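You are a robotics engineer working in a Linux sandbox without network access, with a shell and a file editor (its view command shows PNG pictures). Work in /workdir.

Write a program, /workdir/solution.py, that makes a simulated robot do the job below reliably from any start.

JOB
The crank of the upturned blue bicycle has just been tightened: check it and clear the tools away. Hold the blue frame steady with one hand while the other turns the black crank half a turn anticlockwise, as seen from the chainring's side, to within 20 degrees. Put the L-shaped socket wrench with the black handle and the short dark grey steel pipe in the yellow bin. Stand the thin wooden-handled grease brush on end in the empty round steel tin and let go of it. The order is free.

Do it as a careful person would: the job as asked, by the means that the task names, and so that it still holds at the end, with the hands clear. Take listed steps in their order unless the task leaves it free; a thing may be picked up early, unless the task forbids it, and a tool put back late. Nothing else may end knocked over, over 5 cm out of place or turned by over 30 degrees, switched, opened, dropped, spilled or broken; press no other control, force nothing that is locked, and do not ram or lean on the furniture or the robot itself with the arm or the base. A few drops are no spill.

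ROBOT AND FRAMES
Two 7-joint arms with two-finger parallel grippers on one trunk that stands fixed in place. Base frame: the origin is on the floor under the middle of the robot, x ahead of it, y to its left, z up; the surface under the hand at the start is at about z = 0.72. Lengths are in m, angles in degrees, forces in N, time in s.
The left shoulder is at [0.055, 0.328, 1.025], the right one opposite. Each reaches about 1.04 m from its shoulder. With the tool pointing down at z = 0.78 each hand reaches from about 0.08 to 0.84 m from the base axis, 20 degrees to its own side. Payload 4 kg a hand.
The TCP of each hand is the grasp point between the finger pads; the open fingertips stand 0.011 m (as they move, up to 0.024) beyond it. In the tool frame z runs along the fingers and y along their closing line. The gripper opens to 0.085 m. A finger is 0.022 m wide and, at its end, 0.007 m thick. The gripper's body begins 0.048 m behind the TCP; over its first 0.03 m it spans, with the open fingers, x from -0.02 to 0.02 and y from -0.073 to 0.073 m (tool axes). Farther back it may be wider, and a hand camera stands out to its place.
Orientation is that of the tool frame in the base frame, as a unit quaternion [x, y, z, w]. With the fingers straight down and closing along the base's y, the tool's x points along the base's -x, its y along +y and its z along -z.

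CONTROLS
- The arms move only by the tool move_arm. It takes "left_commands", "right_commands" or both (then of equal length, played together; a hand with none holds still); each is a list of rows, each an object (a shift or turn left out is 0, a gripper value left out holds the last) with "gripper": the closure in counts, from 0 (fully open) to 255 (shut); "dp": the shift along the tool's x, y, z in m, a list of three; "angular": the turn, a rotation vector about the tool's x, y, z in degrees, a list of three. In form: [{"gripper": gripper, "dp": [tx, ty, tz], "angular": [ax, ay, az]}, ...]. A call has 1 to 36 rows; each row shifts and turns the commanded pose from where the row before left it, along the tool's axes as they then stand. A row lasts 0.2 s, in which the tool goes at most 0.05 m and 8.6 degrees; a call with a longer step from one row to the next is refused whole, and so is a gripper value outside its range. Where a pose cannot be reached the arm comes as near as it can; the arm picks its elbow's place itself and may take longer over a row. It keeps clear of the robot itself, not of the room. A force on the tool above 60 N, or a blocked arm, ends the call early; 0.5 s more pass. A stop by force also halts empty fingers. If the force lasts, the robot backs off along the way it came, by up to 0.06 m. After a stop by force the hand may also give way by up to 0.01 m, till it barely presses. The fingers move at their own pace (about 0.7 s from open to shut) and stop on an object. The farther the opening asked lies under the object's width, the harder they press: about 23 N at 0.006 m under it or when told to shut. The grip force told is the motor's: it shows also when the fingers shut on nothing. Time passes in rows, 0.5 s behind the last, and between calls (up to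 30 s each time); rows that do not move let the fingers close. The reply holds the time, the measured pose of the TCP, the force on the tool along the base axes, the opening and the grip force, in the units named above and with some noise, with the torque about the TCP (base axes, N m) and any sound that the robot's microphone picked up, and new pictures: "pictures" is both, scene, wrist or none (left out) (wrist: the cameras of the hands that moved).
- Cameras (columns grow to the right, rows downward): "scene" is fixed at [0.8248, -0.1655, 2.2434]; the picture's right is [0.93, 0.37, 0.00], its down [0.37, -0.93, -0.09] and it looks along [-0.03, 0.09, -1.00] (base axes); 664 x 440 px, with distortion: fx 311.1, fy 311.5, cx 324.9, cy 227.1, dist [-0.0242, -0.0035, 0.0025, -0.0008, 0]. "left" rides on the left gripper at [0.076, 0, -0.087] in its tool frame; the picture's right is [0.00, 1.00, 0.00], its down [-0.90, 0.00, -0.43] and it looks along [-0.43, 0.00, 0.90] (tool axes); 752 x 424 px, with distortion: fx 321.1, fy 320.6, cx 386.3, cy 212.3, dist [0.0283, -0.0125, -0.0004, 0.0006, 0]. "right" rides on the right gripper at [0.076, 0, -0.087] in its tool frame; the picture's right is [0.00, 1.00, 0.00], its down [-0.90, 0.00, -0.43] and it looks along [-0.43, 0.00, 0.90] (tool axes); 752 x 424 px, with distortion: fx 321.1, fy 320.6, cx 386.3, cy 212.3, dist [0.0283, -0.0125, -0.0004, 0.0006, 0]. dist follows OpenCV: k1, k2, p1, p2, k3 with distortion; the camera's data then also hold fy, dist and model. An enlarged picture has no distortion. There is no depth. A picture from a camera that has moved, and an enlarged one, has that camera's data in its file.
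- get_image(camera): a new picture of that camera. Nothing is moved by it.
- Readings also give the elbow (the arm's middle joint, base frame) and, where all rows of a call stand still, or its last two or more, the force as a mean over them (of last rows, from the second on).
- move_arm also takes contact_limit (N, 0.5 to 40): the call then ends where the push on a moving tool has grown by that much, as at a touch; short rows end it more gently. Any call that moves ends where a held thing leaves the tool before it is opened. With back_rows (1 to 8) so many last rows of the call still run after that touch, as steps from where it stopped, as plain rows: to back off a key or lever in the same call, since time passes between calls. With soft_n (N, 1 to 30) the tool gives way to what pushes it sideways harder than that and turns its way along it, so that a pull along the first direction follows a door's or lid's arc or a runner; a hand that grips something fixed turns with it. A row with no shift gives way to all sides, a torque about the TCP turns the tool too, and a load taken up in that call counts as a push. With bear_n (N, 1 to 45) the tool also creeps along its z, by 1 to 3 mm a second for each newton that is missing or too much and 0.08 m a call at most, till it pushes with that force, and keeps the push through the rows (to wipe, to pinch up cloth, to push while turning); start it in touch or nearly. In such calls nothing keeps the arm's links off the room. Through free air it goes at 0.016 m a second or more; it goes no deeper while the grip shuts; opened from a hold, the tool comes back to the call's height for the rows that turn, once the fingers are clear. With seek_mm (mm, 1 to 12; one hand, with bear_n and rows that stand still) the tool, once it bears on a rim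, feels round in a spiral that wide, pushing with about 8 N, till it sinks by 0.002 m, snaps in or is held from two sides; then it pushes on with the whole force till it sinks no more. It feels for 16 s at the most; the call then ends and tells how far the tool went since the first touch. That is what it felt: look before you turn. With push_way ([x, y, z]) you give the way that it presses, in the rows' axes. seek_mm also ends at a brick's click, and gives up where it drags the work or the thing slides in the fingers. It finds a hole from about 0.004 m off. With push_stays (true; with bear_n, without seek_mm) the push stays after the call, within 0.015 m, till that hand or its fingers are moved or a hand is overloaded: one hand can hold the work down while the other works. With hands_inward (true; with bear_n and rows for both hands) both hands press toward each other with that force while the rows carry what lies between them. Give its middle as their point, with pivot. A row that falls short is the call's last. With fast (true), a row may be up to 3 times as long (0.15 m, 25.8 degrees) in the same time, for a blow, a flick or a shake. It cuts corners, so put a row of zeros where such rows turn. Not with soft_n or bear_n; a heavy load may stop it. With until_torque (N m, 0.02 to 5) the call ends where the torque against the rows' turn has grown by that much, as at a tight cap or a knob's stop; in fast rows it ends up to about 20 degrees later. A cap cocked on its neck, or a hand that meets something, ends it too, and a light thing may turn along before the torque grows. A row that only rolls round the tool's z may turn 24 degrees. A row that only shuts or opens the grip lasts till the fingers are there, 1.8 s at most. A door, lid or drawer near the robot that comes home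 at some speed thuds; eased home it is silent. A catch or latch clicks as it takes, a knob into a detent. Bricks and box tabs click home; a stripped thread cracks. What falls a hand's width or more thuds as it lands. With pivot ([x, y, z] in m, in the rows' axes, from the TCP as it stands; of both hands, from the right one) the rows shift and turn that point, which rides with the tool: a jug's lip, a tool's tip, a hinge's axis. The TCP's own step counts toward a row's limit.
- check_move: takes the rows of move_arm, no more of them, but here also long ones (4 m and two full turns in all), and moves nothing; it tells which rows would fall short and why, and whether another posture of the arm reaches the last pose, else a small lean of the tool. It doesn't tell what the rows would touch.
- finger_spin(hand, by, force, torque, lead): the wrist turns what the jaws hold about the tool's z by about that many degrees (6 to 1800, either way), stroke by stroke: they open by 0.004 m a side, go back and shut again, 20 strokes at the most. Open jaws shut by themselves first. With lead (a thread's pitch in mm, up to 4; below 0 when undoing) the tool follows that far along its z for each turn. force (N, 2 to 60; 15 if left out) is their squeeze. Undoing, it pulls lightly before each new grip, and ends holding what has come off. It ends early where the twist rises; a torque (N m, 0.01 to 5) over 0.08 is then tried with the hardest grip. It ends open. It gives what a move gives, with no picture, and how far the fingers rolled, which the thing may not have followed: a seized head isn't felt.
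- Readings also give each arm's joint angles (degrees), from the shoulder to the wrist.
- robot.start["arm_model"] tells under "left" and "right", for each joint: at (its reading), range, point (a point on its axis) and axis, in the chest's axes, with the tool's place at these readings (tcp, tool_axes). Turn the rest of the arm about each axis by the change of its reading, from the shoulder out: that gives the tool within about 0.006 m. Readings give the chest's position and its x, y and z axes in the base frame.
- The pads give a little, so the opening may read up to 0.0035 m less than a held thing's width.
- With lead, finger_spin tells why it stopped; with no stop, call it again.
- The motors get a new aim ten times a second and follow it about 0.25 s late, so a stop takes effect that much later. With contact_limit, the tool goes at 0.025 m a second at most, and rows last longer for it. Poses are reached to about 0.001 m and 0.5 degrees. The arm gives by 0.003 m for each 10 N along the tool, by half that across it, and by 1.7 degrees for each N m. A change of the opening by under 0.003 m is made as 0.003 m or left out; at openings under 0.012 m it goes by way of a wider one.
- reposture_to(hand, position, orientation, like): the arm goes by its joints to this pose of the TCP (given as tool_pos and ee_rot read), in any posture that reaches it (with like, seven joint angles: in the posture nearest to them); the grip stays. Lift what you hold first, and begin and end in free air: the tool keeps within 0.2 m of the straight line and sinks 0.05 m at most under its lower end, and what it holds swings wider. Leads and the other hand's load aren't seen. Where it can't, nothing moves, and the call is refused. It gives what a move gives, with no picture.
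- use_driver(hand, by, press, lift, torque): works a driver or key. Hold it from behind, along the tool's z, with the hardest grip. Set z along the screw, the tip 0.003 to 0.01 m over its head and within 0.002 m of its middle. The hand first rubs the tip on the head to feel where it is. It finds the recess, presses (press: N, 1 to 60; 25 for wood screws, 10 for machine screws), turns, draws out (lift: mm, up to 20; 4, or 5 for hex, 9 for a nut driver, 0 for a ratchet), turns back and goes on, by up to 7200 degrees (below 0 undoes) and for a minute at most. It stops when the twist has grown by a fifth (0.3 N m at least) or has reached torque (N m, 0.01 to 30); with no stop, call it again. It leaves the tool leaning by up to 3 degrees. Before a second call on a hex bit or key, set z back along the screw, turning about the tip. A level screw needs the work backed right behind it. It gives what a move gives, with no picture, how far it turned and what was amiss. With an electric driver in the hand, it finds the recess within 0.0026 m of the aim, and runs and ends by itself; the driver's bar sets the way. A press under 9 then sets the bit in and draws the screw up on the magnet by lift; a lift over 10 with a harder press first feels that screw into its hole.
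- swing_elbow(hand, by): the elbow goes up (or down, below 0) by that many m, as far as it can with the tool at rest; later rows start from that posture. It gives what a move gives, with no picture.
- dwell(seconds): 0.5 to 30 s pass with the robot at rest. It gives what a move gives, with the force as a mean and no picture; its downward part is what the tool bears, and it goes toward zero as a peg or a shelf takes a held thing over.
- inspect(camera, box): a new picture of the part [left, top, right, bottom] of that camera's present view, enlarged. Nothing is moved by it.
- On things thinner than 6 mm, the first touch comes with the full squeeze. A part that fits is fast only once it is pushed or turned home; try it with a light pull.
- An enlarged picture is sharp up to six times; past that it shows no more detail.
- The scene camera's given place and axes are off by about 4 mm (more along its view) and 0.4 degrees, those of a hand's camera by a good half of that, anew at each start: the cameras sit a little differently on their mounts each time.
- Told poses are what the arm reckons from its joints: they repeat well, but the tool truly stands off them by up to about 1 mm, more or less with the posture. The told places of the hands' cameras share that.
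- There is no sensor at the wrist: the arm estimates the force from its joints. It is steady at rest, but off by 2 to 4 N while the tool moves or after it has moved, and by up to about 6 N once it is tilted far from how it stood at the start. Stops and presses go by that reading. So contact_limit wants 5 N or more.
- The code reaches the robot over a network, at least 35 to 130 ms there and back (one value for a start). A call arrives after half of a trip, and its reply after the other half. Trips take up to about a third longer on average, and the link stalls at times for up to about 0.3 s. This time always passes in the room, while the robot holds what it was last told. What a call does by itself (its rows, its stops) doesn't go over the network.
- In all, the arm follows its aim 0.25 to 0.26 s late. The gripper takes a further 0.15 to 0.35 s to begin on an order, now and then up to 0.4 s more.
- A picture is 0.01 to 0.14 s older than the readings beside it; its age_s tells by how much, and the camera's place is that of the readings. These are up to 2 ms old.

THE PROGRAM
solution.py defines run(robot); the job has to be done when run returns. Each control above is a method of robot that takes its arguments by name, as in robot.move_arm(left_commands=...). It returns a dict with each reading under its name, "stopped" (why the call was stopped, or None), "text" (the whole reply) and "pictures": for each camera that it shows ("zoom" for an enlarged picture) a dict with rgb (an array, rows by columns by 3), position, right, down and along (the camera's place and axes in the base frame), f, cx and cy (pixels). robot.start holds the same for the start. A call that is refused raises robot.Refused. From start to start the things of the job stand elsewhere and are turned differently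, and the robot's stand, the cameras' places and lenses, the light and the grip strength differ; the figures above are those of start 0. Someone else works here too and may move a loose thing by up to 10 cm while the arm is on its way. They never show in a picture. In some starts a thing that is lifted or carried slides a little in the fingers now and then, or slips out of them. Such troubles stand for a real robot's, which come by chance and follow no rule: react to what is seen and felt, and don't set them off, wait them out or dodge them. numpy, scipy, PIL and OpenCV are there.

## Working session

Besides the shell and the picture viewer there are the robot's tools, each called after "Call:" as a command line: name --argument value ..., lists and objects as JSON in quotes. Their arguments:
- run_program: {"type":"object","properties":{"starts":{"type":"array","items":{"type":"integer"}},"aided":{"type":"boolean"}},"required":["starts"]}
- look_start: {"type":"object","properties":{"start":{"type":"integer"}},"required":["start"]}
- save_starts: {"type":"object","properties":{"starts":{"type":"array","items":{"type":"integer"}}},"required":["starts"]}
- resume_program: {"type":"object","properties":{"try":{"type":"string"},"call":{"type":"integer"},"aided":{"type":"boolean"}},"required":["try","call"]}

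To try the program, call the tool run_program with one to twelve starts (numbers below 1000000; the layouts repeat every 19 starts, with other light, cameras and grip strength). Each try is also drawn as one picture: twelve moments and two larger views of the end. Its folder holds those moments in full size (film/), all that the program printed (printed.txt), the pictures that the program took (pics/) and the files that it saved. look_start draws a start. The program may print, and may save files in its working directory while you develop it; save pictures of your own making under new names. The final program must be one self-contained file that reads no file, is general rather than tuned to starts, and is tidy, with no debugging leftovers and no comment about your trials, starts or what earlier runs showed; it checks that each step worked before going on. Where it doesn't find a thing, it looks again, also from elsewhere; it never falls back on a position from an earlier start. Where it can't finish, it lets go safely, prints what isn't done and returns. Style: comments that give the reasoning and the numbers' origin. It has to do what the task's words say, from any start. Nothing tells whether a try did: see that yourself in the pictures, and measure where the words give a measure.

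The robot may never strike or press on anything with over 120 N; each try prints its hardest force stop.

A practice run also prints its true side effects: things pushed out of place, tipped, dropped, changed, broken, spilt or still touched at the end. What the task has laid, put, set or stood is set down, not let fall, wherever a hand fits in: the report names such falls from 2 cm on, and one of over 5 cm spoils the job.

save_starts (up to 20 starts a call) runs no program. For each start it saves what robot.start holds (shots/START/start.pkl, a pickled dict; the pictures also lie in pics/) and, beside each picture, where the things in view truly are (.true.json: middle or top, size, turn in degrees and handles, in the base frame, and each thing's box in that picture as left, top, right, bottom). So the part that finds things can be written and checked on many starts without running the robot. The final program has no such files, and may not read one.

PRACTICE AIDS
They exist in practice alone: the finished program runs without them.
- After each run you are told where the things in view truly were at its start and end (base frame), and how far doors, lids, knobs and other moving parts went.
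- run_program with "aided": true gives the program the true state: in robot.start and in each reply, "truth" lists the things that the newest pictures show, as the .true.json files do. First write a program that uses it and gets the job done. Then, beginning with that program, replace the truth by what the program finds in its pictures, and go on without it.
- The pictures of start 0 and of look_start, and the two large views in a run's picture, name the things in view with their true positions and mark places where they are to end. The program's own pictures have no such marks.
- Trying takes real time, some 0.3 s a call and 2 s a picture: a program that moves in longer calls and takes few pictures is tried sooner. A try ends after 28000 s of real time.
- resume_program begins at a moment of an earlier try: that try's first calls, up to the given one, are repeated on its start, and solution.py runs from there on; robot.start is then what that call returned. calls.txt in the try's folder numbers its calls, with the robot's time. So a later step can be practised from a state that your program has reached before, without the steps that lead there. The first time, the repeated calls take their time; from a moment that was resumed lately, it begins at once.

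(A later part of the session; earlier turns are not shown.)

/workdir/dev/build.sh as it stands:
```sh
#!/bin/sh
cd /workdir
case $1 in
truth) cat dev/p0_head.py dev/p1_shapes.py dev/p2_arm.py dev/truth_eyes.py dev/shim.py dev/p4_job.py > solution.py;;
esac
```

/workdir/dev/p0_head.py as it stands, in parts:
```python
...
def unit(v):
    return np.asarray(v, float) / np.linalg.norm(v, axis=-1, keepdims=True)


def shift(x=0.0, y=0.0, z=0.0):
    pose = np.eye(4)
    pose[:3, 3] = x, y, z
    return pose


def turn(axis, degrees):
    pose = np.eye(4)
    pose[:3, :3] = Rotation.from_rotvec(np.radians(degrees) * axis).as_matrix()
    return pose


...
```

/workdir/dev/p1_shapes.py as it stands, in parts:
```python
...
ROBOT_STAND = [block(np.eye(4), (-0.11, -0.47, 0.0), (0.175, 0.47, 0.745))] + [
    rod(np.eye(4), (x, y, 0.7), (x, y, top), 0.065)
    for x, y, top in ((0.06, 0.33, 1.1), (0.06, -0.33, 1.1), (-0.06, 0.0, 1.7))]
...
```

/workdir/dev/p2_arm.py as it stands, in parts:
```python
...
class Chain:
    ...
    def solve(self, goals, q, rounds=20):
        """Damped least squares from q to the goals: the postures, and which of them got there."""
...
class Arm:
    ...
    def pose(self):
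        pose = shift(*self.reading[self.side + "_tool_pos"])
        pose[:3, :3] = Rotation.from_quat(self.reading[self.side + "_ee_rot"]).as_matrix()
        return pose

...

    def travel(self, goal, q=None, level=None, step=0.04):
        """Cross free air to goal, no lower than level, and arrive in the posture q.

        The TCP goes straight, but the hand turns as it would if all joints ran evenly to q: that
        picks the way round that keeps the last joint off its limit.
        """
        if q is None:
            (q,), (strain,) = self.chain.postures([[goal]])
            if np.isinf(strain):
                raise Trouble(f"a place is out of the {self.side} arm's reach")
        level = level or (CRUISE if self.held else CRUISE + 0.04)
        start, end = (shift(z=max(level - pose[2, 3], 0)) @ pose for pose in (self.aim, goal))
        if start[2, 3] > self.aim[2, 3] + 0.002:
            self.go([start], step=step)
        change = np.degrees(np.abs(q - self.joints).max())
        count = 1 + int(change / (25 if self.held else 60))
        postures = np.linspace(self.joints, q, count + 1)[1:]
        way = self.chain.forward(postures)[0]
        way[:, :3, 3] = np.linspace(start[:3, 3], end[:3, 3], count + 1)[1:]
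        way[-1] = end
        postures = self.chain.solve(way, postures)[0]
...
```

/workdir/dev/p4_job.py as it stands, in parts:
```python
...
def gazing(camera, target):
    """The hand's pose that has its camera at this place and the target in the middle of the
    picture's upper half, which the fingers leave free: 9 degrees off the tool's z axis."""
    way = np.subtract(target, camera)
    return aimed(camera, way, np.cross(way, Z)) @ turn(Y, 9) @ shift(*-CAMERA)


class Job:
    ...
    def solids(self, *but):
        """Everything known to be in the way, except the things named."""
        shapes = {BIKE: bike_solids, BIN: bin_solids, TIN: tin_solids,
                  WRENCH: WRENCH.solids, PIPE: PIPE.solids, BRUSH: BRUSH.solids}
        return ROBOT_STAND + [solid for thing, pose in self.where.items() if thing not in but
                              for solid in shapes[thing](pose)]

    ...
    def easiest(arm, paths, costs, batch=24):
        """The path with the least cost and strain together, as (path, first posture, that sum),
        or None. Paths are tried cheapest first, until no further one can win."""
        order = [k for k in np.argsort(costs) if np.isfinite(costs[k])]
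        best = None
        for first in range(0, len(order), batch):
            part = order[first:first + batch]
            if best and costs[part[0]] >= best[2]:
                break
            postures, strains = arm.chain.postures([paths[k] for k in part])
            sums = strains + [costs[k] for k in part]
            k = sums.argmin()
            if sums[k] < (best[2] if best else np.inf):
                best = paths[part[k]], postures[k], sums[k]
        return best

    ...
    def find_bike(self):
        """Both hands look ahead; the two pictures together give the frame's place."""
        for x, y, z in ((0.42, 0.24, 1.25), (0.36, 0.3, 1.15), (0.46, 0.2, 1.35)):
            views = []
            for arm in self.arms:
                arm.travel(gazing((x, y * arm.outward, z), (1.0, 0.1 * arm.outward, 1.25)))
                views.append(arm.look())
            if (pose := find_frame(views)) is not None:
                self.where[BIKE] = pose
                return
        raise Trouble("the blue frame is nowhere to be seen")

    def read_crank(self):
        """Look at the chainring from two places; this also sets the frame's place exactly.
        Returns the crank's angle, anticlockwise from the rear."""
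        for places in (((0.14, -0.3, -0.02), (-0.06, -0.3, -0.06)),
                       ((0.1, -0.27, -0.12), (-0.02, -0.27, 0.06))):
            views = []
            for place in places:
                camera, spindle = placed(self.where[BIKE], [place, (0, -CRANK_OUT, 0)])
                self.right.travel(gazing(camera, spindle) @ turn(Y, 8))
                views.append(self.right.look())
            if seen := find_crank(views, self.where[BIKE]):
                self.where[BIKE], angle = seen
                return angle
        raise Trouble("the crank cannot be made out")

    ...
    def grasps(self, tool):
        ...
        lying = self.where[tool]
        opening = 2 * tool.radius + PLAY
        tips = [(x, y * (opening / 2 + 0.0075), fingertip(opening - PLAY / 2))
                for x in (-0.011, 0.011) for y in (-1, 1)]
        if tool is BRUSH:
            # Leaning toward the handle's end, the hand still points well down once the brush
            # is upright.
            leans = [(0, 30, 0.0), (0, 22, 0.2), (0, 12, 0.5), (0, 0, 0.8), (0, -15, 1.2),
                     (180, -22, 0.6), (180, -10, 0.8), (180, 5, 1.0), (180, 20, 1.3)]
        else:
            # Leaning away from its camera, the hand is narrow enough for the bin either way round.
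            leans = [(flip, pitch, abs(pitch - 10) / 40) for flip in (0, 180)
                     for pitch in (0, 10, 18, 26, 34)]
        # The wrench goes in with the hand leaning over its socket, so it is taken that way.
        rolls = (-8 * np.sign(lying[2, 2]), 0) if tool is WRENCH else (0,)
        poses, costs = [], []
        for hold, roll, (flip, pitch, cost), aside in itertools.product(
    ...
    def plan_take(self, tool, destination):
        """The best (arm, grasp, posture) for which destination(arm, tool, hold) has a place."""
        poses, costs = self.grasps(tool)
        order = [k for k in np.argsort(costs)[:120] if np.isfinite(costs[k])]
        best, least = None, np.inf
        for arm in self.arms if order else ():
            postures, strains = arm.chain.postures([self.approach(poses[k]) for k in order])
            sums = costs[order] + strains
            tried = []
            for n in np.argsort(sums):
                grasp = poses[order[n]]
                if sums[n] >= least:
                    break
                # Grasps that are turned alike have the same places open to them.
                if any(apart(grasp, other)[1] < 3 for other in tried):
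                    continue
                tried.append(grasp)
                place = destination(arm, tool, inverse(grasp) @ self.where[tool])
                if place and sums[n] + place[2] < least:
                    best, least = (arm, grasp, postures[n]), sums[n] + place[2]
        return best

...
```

```bash
cd /workdir && python3 - <<'E'
s=open('/workdir/dev/p4_job.py').read()
s=s.replace("for x, y, z in ((0.42, 0.24, 1.25), (0.36, 0.3, 1.15), (0.46, 0.2, 1.35)):","for x, y, z in ((0.5, 0.25, 1.42), (0.56, 0.2, 1.3)):")
s=s.replace("(1.0, 0.1 * arm.outward, 1.25)","(1.0, 0.1 * arm.outward, 1.2)")
open('/workdir/dev/p4_job.py','w').write(s)
E
dev/build.sh truth;OMP_NUM_THREADS=1 python3 dev/fake.py $(seq 0 18) > /tmp/f.txt 2>&1; grep -n "===\|Trying\|Looking\|Error\|Trouble:\|short" /tmp/f.txt | cut -c1-200 | uniq -f1 -c | head -70; head -60 /tmp/f.txt | cut -c1-150
```

```text
      1 1:=== start 0
      1 140:=== cpu 5.5
      1 141:=== start 1
      4 242:   !! short
      1 270:Trying again: the left hand did not get to its place (out of reach).
      1 309:=== cpu 6.8
      1 310:=== start 2
      1 449:=== cpu 5.3
      1 450:=== start 3
      1 590:=== cpu 4.6
      1 591:=== start 4
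      1 731:=== cpu 4.8
      1 732:=== start 5
      1 873:=== cpu 5.4
      1 874:=== start 6
      1 1035:=== cpu 5.9
      1 1036:=== start 7
      1 1172:=== cpu 5.0
      1 1173:=== start 8
      1 1331:=== cpu 10.9
      1 1332:=== start 9
      1 1475:=== cpu 5.3
      1 1476:=== start 10
      1 1615:=== cpu 5.1
      1 1616:=== start 11
      1 1758:=== cpu 4.8
      1 1759:=== start 12
      1 1896:=== cpu 4.2
      1 1897:=== start 13
      1 2036:=== cpu 4.9
      1 2037:=== start 14
      1 2176:=== cpu 5.1
      1 2177:=== start 15
      1 2320:=== cpu 5.6
      1 2321:=== start 16
      1 2457:=== cpu 4.5
      1 2458:=== start 17
      1 2599:=== cpu 5.2
      1 2600:=== start 18
      1 2740:=== cpu 5.0
=== start 0
   #1 t=0 repo l n=0 [0.3736, 0.3355, 1.1295] q 4 0 5 91 0 89 1 F [0.0, 0.0, 0.0] o 0.0853 
   #2 t=0 repo r n=0 [0.3736, -0.3347, 1.1293] q 4 0 5 91 0 89 1 F [0.0, 0.0, 0.0] o 0.0853 
   #3 t=0 repo l n=0 [0.4685, 0.2832, 1.2274] q -26 -7 -3 97 -43 72 51 F [0.0, 0.0, 0.0] o 0.0853 
   #4 t=0 repo l n=0 [0.5635, 0.231, 1.3254] q -45 -16 -33 109 -80 31 77 F [0.0, 0.0, 0.0] o 0.0853 
  view 1 find_bike<run | wrench [0.753, -0.122, 0.73] y-168 t90 | bin [0.363, 0.399, 0.782] y-156 t0 | pipe [0.797, -0.184, 0.732] y-157 t0 | brush [0
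   #6 t=0 repo r n=0 [0.4685, -0.2828, 1.2273] q -26 -7 -3 97 -43 73 51 F [0.0, 0.0, 0.0] o 0.0853 
   #7 t=0 repo r n=0 [0.5635, -0.231, 1.3254] q -45 -16 -33 109 -80 31 77 F [0.0, 0.0, 0.0] o 0.0853 
  view 2 find_bike<run | wrench [0.753, -0.122, 0.73] y-168 t90 | bin [0.363, 0.399, 0.782] y-156 t0 | pipe [0.797, -0.184, 0.732] y-157 t0 | brush [0
   #9 t=0 repo r n=0 [0.6644, -0.1366, 1.2672] q 27 15 -15 101 -74 -54 64 F [0.0, 0.0, 0.0] o 0.0853 
   #10 t=0 repo r n=0 [0.7653, -0.0422, 1.209] q 11 43 -1 95 30 -74 -20 F [0.0, 0.0, 0.0] o 0.0853 
  view 3 read_crank<turn_crank | wrench [0.753, -0.122, 0.73] y-168 t90 | bin [0.363, 0.399, 0.782] y-156 t0 | pipe [0.797, -0.184, 0.732] y-157 t0 | 
   #12 t=0 repo r n=0 [0.7645, 0.0178, 1.1983] q 32 53 4 89 -10 -86 7 F [0.0, 0.0, 0.0] o 0.0853 
   #13 t=0 repo r n=0 [0.7637, 0.0779, 1.1876] q 49 62 10 68 -47 -80 32 F [0.0, 0.0, 0.0] o 0.0853 
  view 4 read_crank<turn_crank | wrench [0.753, -0.122, 0.73] y-168 t90 | bin [0.363, 0.399, 0.782] y-156 t0 | pipe [0.797, -0.184, 0.732] y-157 t0 | 
   #15 t=0 repo l n=0 [0.6307, 0.2652, 1.2264] q -1 3 -25 107 -96 -34 112 F [0.0, 0.0, 0.0] o 0.0853 
   #16 t=0 repo l n=0 [0.6979, 0.2995, 1.1274] q 6 27 -10 124 -28 -65 77 F [0.0, 0.0, 0.0] o 0.0853 
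   #17 t=0 move l n=2 [0.7668, 0.3117, 1.1274] q 4 33 -9 112 -25 -58 78 F [0.0, 0.0, 0.0] o 0.0853 
  view 5 hold_frame<turn_crank | wrench [0.753, -0.122, 0.73] y-168 t90 | bin [0.363, 0.399, 0.782] y-156 t0 | pipe [0.797, -0.184, 0.732] y-157 t0 | 
   #19 t=0 move l n=2 [0.8456, 0.3256, 1.1274] q 2 39 -7 96 -24 -50 80 F [0.0, 0.0, 0.0] o 0.0853 
   #20 t=0 move l n=2 cl [0.9146, 0.3377, 1.1274] q 1 46 -6 81 -24 -41 82 F [0.0, 0.0, 0.0] o 0.0853 
   #21 t=0 move l n=1 [0.9146, 0.3377, 1.1274] q 1 46 -6 81 -24 -41 82 F [0.0, 0.0, 0.0] o 0.05 
   #22 t=0 move r n=1 [0.7637, 0.0779, 1.1876] q 49 62 10 68 -47 -80 32 F [0.0, 0.0, 0.0] o 0.0499 
   #23 t=0 repo r n=0 [0.7599, 0.0444, 1.2231] q 38 51 -15 73 -46 -79 -9 F [0.0, 0.0, 0.0] o 0.0499 
   #24 t=0 repo r n=0 [0.7561, 0.0108, 1.2585] q 24 47 -39 75 -45 -80 -54 F [0.0, 0.0, 0.0] o 0.0499 
   #25 t=0 repo r n=0 [0.7523, -0.0227, 1.294] q 11 48 -62 77 -40 -83 -104 F [0.0, 0.0, 0.0] o 0.0499 
   #26 t=1 repo r n=0 [0.7485, -0.0563, 1.3295] q 2 52 -82 81 -31 -86 -157 F [0.0, 0.0, 0.0] o 0.0499 
   #27 t=1 move r n=4 [0.8568, -0.023, 1.3228] q 11 60 -77 54 -26 -70 -151 F [0.0, 0.0, 0.0] o 0.0499 
   #28 t=1 move r n=2 cl [0.906, -0.0285, 1.3295] q 15 63 -76 40 -26 -60 -146 F [0.0, 0.0, 0.0] o 0.0499 
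   #29 t=1 move r n=1 [0.906, -0.0285, 1.3295] q 15 63 -76 40 -26 -60 -146 F [0.0, 0.0, 0.0] o 0.018 
   #30 t=1 move r n=36 [0.8714, 0.1678, 1.3191] q 25 55 -31 37 -52 -16 -30 F [0.0, 0.0, 0.0] o 0.018 
   #31 t=1 move r n=12 [0.8722, 0.1635, 1.2365] q 26 54 -27 39 -96 -18 50 F [0.0, 0.0, 0.0] o 0.018 
   #32 t=1 move r n=1 [0.8722, 0.1635, 1.2365] q 26 54 -27 39 -96 -18 50 F [0.0, 0.0, 0.0] o 0.0499 
   #33 t=1 move r n=6 [0.7146, 0.1357, 1.2365] q 27 32 -23 81 -54 -27 -5 F [0.0, 0.0, 0.0] o 0.0499 
   #34 t=1 move r n=1 [0.7146, 0.1357, 1.2365] q 27 32 -23 81 -54 -27 -5 F [0.0, 0.0, 0.0] o 0.0851 
   #35 t=1 repo r n=0 [0.7399, 0.0467, 1.2228] q 29 38 -12 95 -22 -61 -7 F [0.0, 0.0, 0.0] o 0.0851 
   #36 t=1 repo r n=0 [0.7653, -0.0422, 1.209] q 11 43 -1 95 30 -74 -20 F [0.0, 0.0, 0.0] o 0.0851 
  view 6 read_crank<turn_crank | wrench [0.753, -0.122, 0.73] y-168 t90 | bin [0.363, 0.399, 0.782] y-156 t0 | pipe [0.797, -0.184, 0.732] y-157 t0 | 
   #38 t=1 repo r n=0 [0.7645, 0.0178, 1.1983] q 32 53 4 89 -10 -86 7 F [0.0, 0.0, 0.0] o 0.0851 
   #39 t=1 repo r n=0 [0.7637, 0.0779, 1.1876] q 49 62 10 68 -47 -80 32 F [0.0, 0.0, 0.0] o 0.0851 
  view 7 read_crank<turn_crank | wrench [0.753, -0.122, 0.73] y-168 t90 | bin [0.363, 0.399, 0.782] y-156 t0 | pipe [0.797, -0.184, 0.732] y-157 t0 | 
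crank 25.5 25.5
   #41 t=1 move l n=1 [0.9146, 0.3377, 1.1274] q 1 46 -6 81 -24 -41 82 F [0.0, 0.0, 0.0] o 0.0851 
   #42 t=1 move l n=6 [0.6979, 0.2995, 1.1274] q 6 27 -10 124 -28 -65 77 F [0.0, 0.0, 0.0] o 0.0851 
   #43 t=1 repo r n=0 [0.6191, -0.1314, 1.1717] q 37 14 1 124 -44 -52 38 F [0.0, 0.0, 0.0] o 0.0851 
   #44 t=1 repo r n=0 [0.4746, -0.3407, 1.1559] q -2 -16 -1 116 0 35 16 F [0.0, 0.0, 0.0] o 0.0851 
   #45 t=1 repo r n=0 [0.33, -0.55, 1.14] q -40 5 0 84 0 91 39 F [0.0, 0.0, 0.0] o 0.0851 
   #46 t=1 repo l n=0 [0.585, 0.2694, 1.1424] q -32 0 -28 124 65 -18 -28 F [0.0, 0.0, 0.0] o 0.0851 
   #47 t=1 repo l n=0 [0.4721, 0.2393, 1.1573] q 1 -9 2 106 -23 51 42 F [0.0, 0.0, 0.0] o 0.0851 
   #48 t=1 repo l n=0 [0.3592, 0.2092, 1.1722] q 22 -5 -1 89 2 88 -15 F [0.0, 0.0, 0.0] o 0.0851 
  view 8 look_down<search | wrench [0.753, -0.122, 0.73] y-168 t90 | bin [0.363, 0.399, 0.782] y-156 t0 | pipe [0.797, -0.184, 0.732] y-157 t0 | brush
   #50 t=3 repo l n=0 [0.3446, 0.3796, 1.1561] q -9 -7 0 93 1 90 13 F [0.0, 0.0, 0.0] o 0.0851 
   #51 t=3 repo l n=0 [0.33, 0.55, 1.14] q -40 5 0 84 0 91 39 F [0.0, 0.0, 0.0] o 0.0851 
   #52 t=3 move r n=1 [0.33, -0.55, 1.14] q -40 5 0 84 0 91 39 F [0.0, 0.0, 0.0] o 0.0332 
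   #53 t=3 repo r n=0 [0.5222, -0.3496, 1.0425] q 3 16 2 88 6 68 2 F [0.0, 0.0, 0.0] o 0.0332 
   #54 t=3 repo r n=0 [0.7144, -0.1491, 0.945] q 23 43 6 65 7 56 -9 F [0.0, 0.0, 0.0] o 0.0332 
   #55 t=3 move r n=2 [0.7144, -0.1491, 0.905] q 23 45 6 68 7 50 -10 F [0.0, 0.0, 0.0] o 0.0332 
  view 9 watch<take | wrench [0.753, -0.122, 0.73] y-168 t90 | bin [0.363, 0.399, 0.782] y-156 t0 | pipe [0.797, -0.184, 0.732] y-157 t0 | brush [0.51
   #57 t=3 move r n=3 [0.7326, -0.1527, 0.7926] q 22 55 7 70 7 38 -11 F [0.0, 0.0, 0.0] o 0.0332 
  view 10 watch<take | wrench [0.753, -0.122, 0.73] y-168 t90 | bin [0.363, 0.399, 0.782] y-156 t0 | pipe [0.797, -0.184, 0.732] y-157 t0 | brush [0.5
```

```bash
cd /workdir && sed -n 205,275p /tmp/f.txt | cut -c1-130; grep -c . /tmp/f.txt; sed -n 975,1035p /tmp/f.txt | grep -v view | cut -c1-110
```

```text
   #62 t=9 move l n=5 [0.6986, -0.1532, 0.905] q 48 63 17 34 1 62 -57 F [0.0, 0.0, 0.0] o 0.021 
   #63 t=9 move l n=28 [0.4379, 0.4468, 0.905] q -41 42 -26 85 1 81 120 F [0.0, 0.0, 0.0] o 0.021 
  view 42 carry<lay_in_bin | wrench [0.463, 0.424, 0.882] y75 t90 | bin [0.447, 0.428, 0.782] y165 t0 | pipe [0.797, -0.184, 0.732
   HOLD socket wrench off [-0.3 -0.  -0.9] z [0.72, 0.741] expected [np.float64(0.87), np.float64(0.896)]
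  view 43 watch<carry | wrench [0.463, 0.424, 0.882] y75 t90 | bin [0.447, 0.428, 0.782] y165 t0 | pipe [0.797, -0.184, 0.732] y-1
   #66 t=9 move l n=4 cl [0.4379, 0.4468, 0.7554] q -40 56 -22 90 5 62 121 F [0.0, 0.0, 0.0] o 0.021 
  view 44 lay_in_bin<clear_away | wrench [0.463, 0.424, 0.733] y75 t90 | bin [0.447, 0.428, 0.782] y165 t0 | pipe [0.797, -0.184, 
   #68 t=9 move l n=1 [0.4379, 0.4468, 0.7554] q -40 56 -22 90 5 62 121 F [0.0, 0.0, 0.0] o 0.0281 
   #69 t=9 move l n=8 [0.4379, 0.4468, 0.905] q -41 42 -26 85 1 81 120 F [0.0, 0.0, 0.0] o 0.0281 
   #70 t=9 move l n=1 [0.4379, 0.4468, 0.905] q -41 42 -26 85 1 81 120 F [0.0, 0.0, 0.0] o 0.0851 
   #71 t=9 move l n=2 [0.4379, 0.4468, 0.945] q -42 39 -26 82 0 87 119 F [0.0, 0.0, 0.0] o 0.0851 
   #72 t=9 repo l n=0 [0.4119, 0.4341, 0.9636] q -37 21 -20 100 -1 69 66 F [0.0, 0.0, 0.0] o 0.0851 
   #73 t=9 repo l n=0 [0.3859, 0.4214, 0.9822] q -30 3 -13 117 -1 51 12 F [0.0, 0.0, 0.0] o 0.0851 
  view 45 look_down<clear_away | wrench [0.463, 0.424, 0.733] y75 t90 | bin [0.447, 0.428, 0.782] y165 t0 | pipe [0.797, -0.184, 0
   #75 t=11 move l n=6 [0.33, 0.55, 1.14] q -42 5 -3 84 0 91 39 F [0.0, 0.0, 0.0] o 0.0851 
   #76 t=11 move r n=1 [0.33, -0.55, 1.14] q -40 5 0 84 0 91 39 F [0.0, 0.0, 0.0] o 0.0369 
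   #77 t=11 repo r n=0 [0.7501, -0.2039, 0.945] q 5 42 -4 70 -6 43 19 F [0.0, 0.0, 0.0] o 0.0369 
   #78 t=11 move r n=2 [0.7501, -0.2039, 0.905] q 5 44 -4 74 -7 38 20 F [0.0, 0.0, 0.0] o 0.0369 
  view 46 watch<take | wrench [0.463, 0.424, 0.733] y75 t90 | bin [0.447, 0.428, 0.782] y165 t0 | pipe [0.797, -0.184, 0.732] y-15
   #80 t=11 move r n=3 [0.7723, -0.1945, 0.7875] q 6 56 -4 73 -7 26 21 F [0.0, 0.0, 0.0] o 0.0369 
  view 47 watch<take | wrench [0.463, 0.424, 0.733] y75 t90 | bin [0.447, 0.428, 0.782] y165 t0 | pipe [0.797, -0.184, 0.732] y-15
   #82 t=11 move r n=1 [0.7723, -0.1945, 0.7875] q 6 56 -4 73 -7 26 21 F [0.0, 0.0, 0.0] o 0.0369 
   #83 t=11 move r n=2 cl [0.7905, -0.1868, 0.747] q 6 62 -4 68 -7 25 21 F [0.0, 0.0, 0.0] o 0.0369 
   #84 t=11 move r n=1 [0.7905, -0.1868, 0.747] q 6 62 -4 68 -7 25 21 F [0.0, 0.0, 0.0] o 0.025 
   #85 t=11 move r n=4 [0.7905, -0.1868, 0.787] q 7 58 -4 68 -7 29 21 F [0.0, 0.0, 0.0] o 0.025 
  view 48 take<clear_away | wrench [0.463, 0.424, 0.733] y75 t90 | bin [0.447, 0.428, 0.782] y165 t0 | pipe [0.797, -0.184, 0.772]
   HOLD steel pipe off [ 0.  -0.  -0.5] z [0.72, 0.745] expected [np.float64(0.76), np.float64(0.785)]
   #87 t=11 move r n=5 [0.7501, -0.2039, 0.905] q 5 44 -4 74 -7 38 20 F [0.0, 0.0, 0.0] o 0.025 
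   #88 t=11 move r n=24 [0.47, 0.4269, 0.905] q 67 70 3 21 12 61 10 F [0.0, 0.0, 0.0] o 0.025 
  view 49 carry<lay_in_bin | wrench [0.463, 0.424, 0.733] y75 t90 | bin [0.447, 0.428, 0.782] y165 t0 | pipe [0.477, 0.432, 0.891]
   HOLD steel pipe off [ 0.3  0.3 -0.5] z [0.72, 0.745] expected [np.float64(0.879), np.float64(0.904)]
  view 50 watch<carry | wrench [0.463, 0.424, 0.733] y75 t90 | bin [0.447, 0.428, 0.782] y165 t0 | pipe [0.477, 0.432, 0.891] y-10
   #91 t=11 move r n=4 cl [0.47, 0.4269, 0.7461] q 68 78 5 31 14 43 4 F [0.0, 0.0, 0.0] o 0.025 
  view 51 lay_in_bin<clear_away | wrench [0.463, 0.424, 0.733] y75 t90 | bin [0.447, 0.428, 0.782] y165 t0 | pipe [0.477, 0.432, 0
   #93 t=11 move r n=1 [0.47, 0.4269, 0.7461] q 68 78 5 31 14 43 4 F [0.0, 0.0, 0.0] o 0.0322 
   #94 t=11 move r n=8 [0.47, 0.4269, 0.905] q 67 70 3 21 12 61 10 F [0.0, 0.0, 0.0] o 0.0322 
   #95 t=11 move r n=1 [0.47, 0.4269, 0.905] q 67 70 3 21 12 61 10 F [0.0, 0.0, 0.0] o 0.0851 
   !! short
   #96 t=11 move r n=2 [0.4697, 0.4261, 0.9432] q 67 71 3 11 12 69 12 F [0.0, 0.0, 0.0] o 0.0851 
   !! short
   #97 t=11 move r n=1 [0.4697, 0.4262, 0.9433] q 67 71 3 11 12 69 12 F [0.0, 0.0, 0.0] o 0.0851 
   #98 t=11 repo r n=0 [0.3945, 0.3909, 0.9452] q 74 57 8 41 12 58 -20 F [0.0, 0.0, 0.0] o 0.0851 
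   #99 t=11 repo r n=0 [0.319, 0.3549, 0.9454] q 84 50 14 56 12 56 -52 F [0.0, 0.0, 0.0] o 0.0851 
  view 52 look_down<clear_away | wrench [0.463, 0.424, 0.733] y75 t90 | bin [0.447, 0.428, 0.782] y165 t0 | pipe [0.477, 0.432, 0.
   #101 t=11 repo r n=0 [0.3227, 0.0533, 1.0102] q 73 19 8 93 17 64 -56 F [0.0, 0.0, 0.0] o 0.0851 
   #102 t=11 repo r n=0 [0.3263, -0.2484, 1.0751] q 18 -7 -6 108 7 76 -19 F [0.0, 0.0, 0.0] o 0.0851 
   #103 t=11 repo r n=0 [0.33, -0.55, 1.14] q -40 5 0 84 0 91 39 F [0.0, 0.0, 0.0] o 0.0851 
   #104 t=11 move l n=1 [0.33, 0.55, 1.14] q -42 5 -3 84 0 91 39 F [0.0, 0.0, 0.0] o 0.0251 
   #105 t=11 repo l n=0 [0.4469, 0.252, 1.0425] q -4 16 -11 90 -6 78 70 F [0.0, 0.0, 0.0] o 0.0251 
   #106 t=11 repo l n=0 [0.5638, -0.046, 0.945] q 24 60 -13 31 -9 99 115 F [0.0, 0.0, 0.0] o 0.0251 
   #107 t=11 move l n=2 [0.5638, -0.046, 0.905] q 24 61 -13 37 -9 93 116 F [0.0, 0.0, 0.0] o 0.0251 
  view 53 watch<take | wrench [0.463, 0.424, 0.733] y75 t90 | bin [0.447, 0.428, 0.782] y165 t0 | pipe [0.477, 0.432, 0.732] y-105
   #109 t=11 move l n=3 [0.5465, -0.0572, 0.7894] q 25 66 -13 49 -9 76 119 F [0.0, 0.0, 0.0] o 0.0251 
  view 54 watch<take | wrench [0.463, 0.424, 0.733] y75 t90 | bin [0.447, 0.428, 0.782] y165 t0 | pipe [0.477, 0.432, 0.732] y-105
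   #111 t=11 move l n=1 [0.5465, -0.0572, 0.7894] q 25 66 -13 49 -9 76 119 F [0.0, 0.0, 0.0] o 0.0251 
   #112 t=11 move l n=2 cl [0.5324, -0.0664, 0.7477] q 26 68 -13 53 -9 70 119 F [0.0, 0.0, 0.0] o 0.0251 
   #113 t=11 move l n=1 [0.5324, -0.0664, 0.7477] q 26 68 -13 53 -9 70 119 F [0.0, 0.0, 0.0] o 0.013 
   #114 t=11 move l n=4 [0.5324, -0.0664, 0.7877] q 26 64 -13 52 -9 74 118 F [0.0, 0.0, 0.0] o 0.013 
  view 55 take<clear_away | wrench [0.463, 0.424, 0.733] y75 t90 | bin [0.447, 0.428, 0.782] y165 t0 | pipe [0.477, 0.432, 0.732] 
   HOLD grease brush off [ 0. -0.  0.] z [0.719, 0.734] expected [np.float64(0.758), np.float64(0.775)]
   #116 t=11 move l n=5 [0.5638, -0.046, 0.905] q 24 61 -13 37 -9 93 116 F [0.0, 0.0, 0.0] o 0.013 
   !! short
   #117 t=12 move l n=4 [0.5726, -0.0524, 0.9988] q 26 62 -13 17 -9 108 112 F [0.0, 0.0, 0.0] o 0.013 
   !! short
   #118 t=12 move l n=1 [0.5725, -0.0523, 0.9989] q 26 62 -13 17 -9 108 112 F [0.0, 0.0, 0.0] o 0.013 
Trying again: the left hand did not get to its place (out of reach).
   #119 t=12 move l n=6 [0.4476, 0.0217, 0.905] q 18 42 -16 78 -9 72 123 F [0.0, 0.0, 0.0] o 0.013 
   #120 t=12 move l n=5 [0.4476, 0.0217, 0.7872] q 19 52 -15 84 -8 58 126 F [0.0, 0.0, 0.0] o 0.013 
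   #121 t=12 move l n=2 cl [0.4476, 0.0217, 0.7442] q 19 56 -15 84 -8 53 127 F [0.0, 0.0, 0.0] o 0.013 
   #122 t=12 move l n=1 [0.4476, 0.0217, 0.7442] q 19 56 -15 84 -8 53 127 F [0.0, 0.0, 0.0] o 0.0201 
   #123 t=12 move l n=10 [0.4476, 0.0217, 0.905] q 18 42 -16 78 -9 72 123 F [0.0, 0.0, 0.0] o 0.0201 
2740
   #96 t=36 repo r n=0 [0.2593, 0.0181, 0.9822] q 57 12 -9 106 9 55 -46 F [0.0, 0.0, 0.0] o 0.0851 
   #98 t=38 repo r n=0 [0.2946, -0.266, 1.0611] q 11 -11 -7 113 3 75 -8 F [0.0, 0.0, 0.0] o 0.0851 
   #99 t=38 repo r n=0 [0.33, -0.55, 1.14] q -40 5 0 84 0 91 39 F [0.0, 0.0, 0.0] o 0.0851 
   #100 t=38 move l n=1 [0.33, 0.55, 1.14] q -40 5 0 84 0 91 39 F [0.0, 0.0, 0.0] o 0.0251 
   #101 t=38 repo l n=0 [0.3104, 0.0873, 1.0425] q 26 2 -13 106 -6 66 33 F [0.0, 0.0, 0.0] o 0.0251 
   #102 t=38 repo l n=0 [0.2855, -0.3675, 0.9327] q 63 70 -9 11 -11 95 69 F [0.0, 0.0, 0.0] o 0.0251 
   #103 t=38 move l n=1 [0.2966, -0.384, 0.9177] q 63 68 -9 19 -11 85 71 F [0.0, 0.0, 0.0] o 0.0251 
   #104 t=38 move l n=1 [0.2908, -0.3754, 0.905] q 63 68 -9 21 -11 85 71 F [0.0, 0.0, 0.0] o 0.0251 
   #106 t=38 move l n=3 [0.2773, -0.3884, 0.7899] q 63 73 -9 30 -11 71 73 F [0.0, 0.0, 0.0] o 0.0251 
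   #108 t=38 move l n=1 [0.2773, -0.3884, 0.7899] q 63 73 -9 30 -11 71 73 F [0.0, 0.0, 0.0] o 0.0251 
   #109 t=38 move l n=2 cl [0.2662, -0.3991, 0.7476] q 65 77 -9 28 -11 68 73 F [0.0, 0.0, 0.0] o 0.0251 
   #110 t=38 move l n=1 [0.2662, -0.3991, 0.7476] q 65 77 -9 28 -11 68 73 F [0.0, 0.0, 0.0] o 0.013 
   #111 t=38 move l n=4 [0.2662, -0.3991, 0.7876] q 65 75 -9 26 -11 72 72 F [0.0, 0.0, 0.0] o 0.013 
   HOLD grease brush off [ 0. -0.  0.] z [0.719, 0.734] expected [np.float64(0.758), np.float64(0.775)]
   #113 t=38 move l n=5 [0.2908, -0.3754, 0.905] q 63 68 -9 21 -11 85 71 F [0.0, 0.0, 0.0] o 0.013 
   #114 t=38 move l n=8 [0.3612, -0.1638, 0.905] q 41 47 -15 67 -10 71 102 F [0.0, 0.0, 0.0] o 0.013 
   #115 t=38 move l n=5 [0.3612, -0.1638, 0.7871] q 41 55 -14 73 -9 56 106 F [0.0, 0.0, 0.0] o 0.013 
   #116 t=38 move l n=2 cl [0.3612, -0.1638, 0.7441] q 41 59 -14 74 -9 52 107 F [0.0, 0.0, 0.0] o 0.013 
   #117 t=38 move l n=1 [0.3612, -0.1638, 0.7441] q 41 59 -14 74 -9 52 107 F [0.0, 0.0, 0.0] o 0.0201 
   #118 t=38 move l n=9 [0.3612, -0.1638, 0.905] q 41 47 -15 67 -10 71 102 F [0.0, 0.0, 0.0] o 0.0201 
   #119 t=38 move l n=1 [0.3612, -0.1638, 0.905] q 41 47 -15 67 -10 71 102 F [0.0, 0.0, 0.0] o 0.0251 
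   #120 t=38 move l n=2 [0.3612, -0.1638, 0.945] q 41 45 -15 63 -10 76 100 F [0.0, 0.0, 0.0] o 0.0251 
   #121 t=39 repo l n=0 [0.3457, -0.1727, 0.945] q 54 46 -5 57 -5 83 48 F [0.0, 0.0, 0.0] o 0.0251 
   #122 t=39 repo l n=0 [0.3303, -0.1816, 0.945] q 66 47 5 54 0 86 -3 F [0.0, 0.0, 0.0] o 0.0251 
   #123 t=39 repo l n=0 [0.3148, -0.1906, 0.945] q 78 48 15 55 5 86 -54 F [0.0, 0.0, 0.0] o 0.0251 
   #124 t=39 repo l n=0 [0.2993, -0.1995, 0.945] q 91 49 25 59 11 81 -105 F [0.0, 0.0, 0.0] o 0.0251 
   #125 t=39 move l n=2 [0.2993, -0.1995, 0.905] q 91 52 25 62 10 76 -107 F [0.0, 0.0, 0.0] o 0.0251 
   #127 t=39 move l n=3 [0.3231, -0.1857, 0.7901] q 89 59 24 70 10 62 -110 F [0.0, 0.0, 0.0] o 0.0251 
   #129 t=39 move l n=1 [0.3231, -0.1857, 0.7901] q 89 59 24 70 10 62 -110 F [0.0, 0.0, 0.0] o 0.0251 
   #130 t=39 move l n=2 cl [0.3426, -0.1745, 0.7511] q 87 62 24 72 10 56 -110 F [0.0, 0.0, 0.0] o 0.0251 
   #131 t=39 move l n=1 [0.3426, -0.1745, 0.7511] q 87 62 24 72 10 56 -110 F [0.0, 0.0, 0.0] o 0.013 
   #132 t=39 move l n=4 [0.3426, -0.1745, 0.7911] q 87 59 24 72 10 60 -109 F [0.0, 0.0, 0.0] o 0.013 
   HOLD grease brush off [ 0.  0. -4.] z [0.719, 0.734] expected [np.float64(0.758), np.float64(0.775)]
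   #134 t=39 move l n=5 [0.2993, -0.1995, 0.905] q 91 52 25 62 10 76 -107 F [0.0, 0.0, 0.0] o 0.013 
   #135 t=39 move l n=4 [0.2993, -0.1995, 1.0] q 90 47 25 53 11 89 -102 F [0.0, 0.0, 0.0] o 0.013 
   #136 t=39 move l n=29 [0.5763, -0.1192, 1.0] q 60 54 -1 48 48 83 81 F [0.0, 0.0, 0.0] o 0.013 
   #137 t=39 move l n=2 [0.5763, -0.1192, 0.9675] q 60 55 -1 51 49 80 78 F [0.0, 0.0, 0.0] o 0.013 
   HOLD grease brush off [ 0.3  0.2 -4.6] z [0.719, 0.734] expected [np.float64(0.829), np.float64(0.999)]
   #140 t=39 move l n=5 cl [0.5936, -0.1092, 0.8575] q 59 62 1 57 51 69 69 F [0.0, 0.0, 0.0] o 0.013 
   #142 t=39 move l n=1 [0.5936, -0.1092, 0.8575] q 59 62 1 57 51 69 69 F [0.0, 0.0, 0.0] o 0.0201 
   #143 t=39 move l n=1 [0.5936, -0.1092, 0.8575] q 59 62 1 57 51 69 69 F [0.0, 0.0, 0.0] o 0.0499 
   #144 t=39 move l n=4 [0.543, -0.1385, 0.9121] q 64 58 0 54 49 77 71 F [0.0, 0.0, 0.0] o 0.0499 
   #145 t=39 move l n=3 [0.543, -0.1385, 1.0121] q 63 54 -1 46 48 86 80 F [0.0, 0.0, 0.0] o 0.0499 
   #147 t=39 move l n=1 [0.543, -0.1385, 1.0121] q 63 54 -1 46 48 86 80 F [0.0, 0.0, 0.0] o 0.0851 
   #148 t=39 repo l n=0 [0.5299, -0.1192, 0.9971] q 55 48 0 47 25 84 28 F [0.0, 0.0, 0.0] o 0.0851 
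   #149 t=39 repo l n=0 [0.5169, -0.1, 0.9822] q 45 41 1 60 4 72 -27 F [0.0, 0.0, 0.0] o 0.0851 
   #151 t=39 repo l n=0 [0.4235, 0.225, 1.0611] q 15 7 -4 96 4 73 -11 F [0.0, 0.0, 0.0] o 0.0851 
   #152 t=39 repo l n=0 [0.33, 0.55, 1.14] q -40 5 0 84 0 91 39 F [0.0, 0.0, 0.0] o 0.0851 
=== cpu 5.9
```

```bash
cd /workdir && python3 - <<'E'
s=open('/workdir/dev/p2_arm.py').read()
s=s.replace('''        start, end = (shift(z=max(level - pose[2, 3], 0)) @ pose for pose in (self.aim, goal))
''','''        start, end = self.raised(self.aim, self.joints, level), self.raised(goal, q, level)
''')
s=s.replace('''    def travel(self, goal''','''    def raised(self, pose, q, level):
        """The pose lifted to level, and drawn in as far as an outstretched arm needs for that."""
        rise = max(level - pose[2, 3], 0)
        inward = unit((self.chain.points[1] - pose[:3, 3]) * (1, 1, 0))
        poses = np.array([shift(*rise * (Z + share * inward)) @ pose for share in (0, 0.25, 0.5, 0.8)])
        postures, reached = self.chain.solve(poses, np.tile(q, (len(poses), 1)))
        easy = reached & (postures[:, 3] > min(q[3], np.radians(25)) - 0.02)    # elbow still bent
        return poses[easy.argmax()]

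    def travel(self, goal''')
open('/workdir/dev/p2_arm.py','w').write(s)
s=open('/workdir/dev/p4_job.py').read()
s=s.replace('''(((0.14, -0.3, -0.02), (-0.06, -0.3, -0.06)),
                       ((0.1, -0.27, -0.12), (-0.02, -0.27, 0.06)))''','''(((0.17, -0.29, 0.03), (0.0, -0.31, 0.04)),
                       ((0.12, -0.28, -0.08), (0.02, -0.28, 0.12)))''')
s=s.replace("gazing(camera, spindle) @ turn(Y, 8)","gazing(camera, spindle)")
s=s.replace("(180, 5, 1.0), (180, 20, 1.3)]","(180, 5, 1.0), (180, 18, 1.2), (180, 30, 1.3)]")
s=s.replace('''        return ROBOT_STAND + [solid''','''        return ROBOT_STAND + [solid''')
s=s.replace('''        best, least = None, np.inf
        for arm in self.arms if order else ():
''','''        best, least = None, np.inf
        for arm in self.arms if order else ():
''')
s=s.replace('''        order = [k for k in np.argsort(costs) if np.isfinite(costs[k])]
        best = None
''','''        order = [k for k in np.argsort(costs) if np.isfinite(costs[k])]
        best = None
''')
s=s.replace("order = [k for k in np.argsort(costs)[:120] if np.isfinite(costs[k])]","order = [k for k in np.argsort(costs)[:150] if np.isfinite(costs[k])]")
s=s.replace('''            sums = costs[order] + strains
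''','''            # Far over on the other arm's side it would come too near that arm.
            sums = costs[order] + strains + 10 * max(-arm.outward * self.where[tool][1, 3] - 0.25, 0)
''')
open('/workdir/dev/p4_job.py','w').write(s)
E
dev/build.sh truth;OMP_NUM_THREADS=1 python3 dev/fake.py $(seq 0 18) > /tmp/f.txt 2>&1; grep -n "=== start\|Trying\|Looking\|Error\|Trouble:\|short" /tmp/f.txt | cut -c1-200 | uniq -f1 -c | head -70; grep "=== start\|take<clear" /tmp/f.txt | awk '/===/{printf "\n%s",$0} /take/{printf " x"}'
```

```text
      1 1:=== start 0
      1 142:=== start 1
      1 285:=== start 2
      1 426:=== start 3
      1 568:=== start 4
      1 710:=== start 5
      1 853:=== start 6
      1 1016:=== start 7
      1 1154:=== start 8
      1 1314:=== start 9
      1 1459:=== start 10
      1 1600:=== start 11
      1 1744:=== start 12
      1 1883:=== start 13
      1 2024:=== start 14
      1 2165:=== start 15
      1 2310:=== start 16
      1 2448:=== start 17
      1 2591:=== start 18

=== start 0 x x x
=== start 1 x x x
=== start 2 x x x
=== start 3 x x x
=== start 4 x x x
=== start 5 x x x
=== start 6 x x x x
=== start 7 x x x
=== start 8 x x x x
=== start 9 x x x
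=== start 10 x x x
=== start 11 x x x
=== start 12 x x x
=== start 13 x x x
=== start 14 x x x
=== start 15 x x x
=== start 16 x x x
=== start 17 x x x
=== start 18 x x x
```

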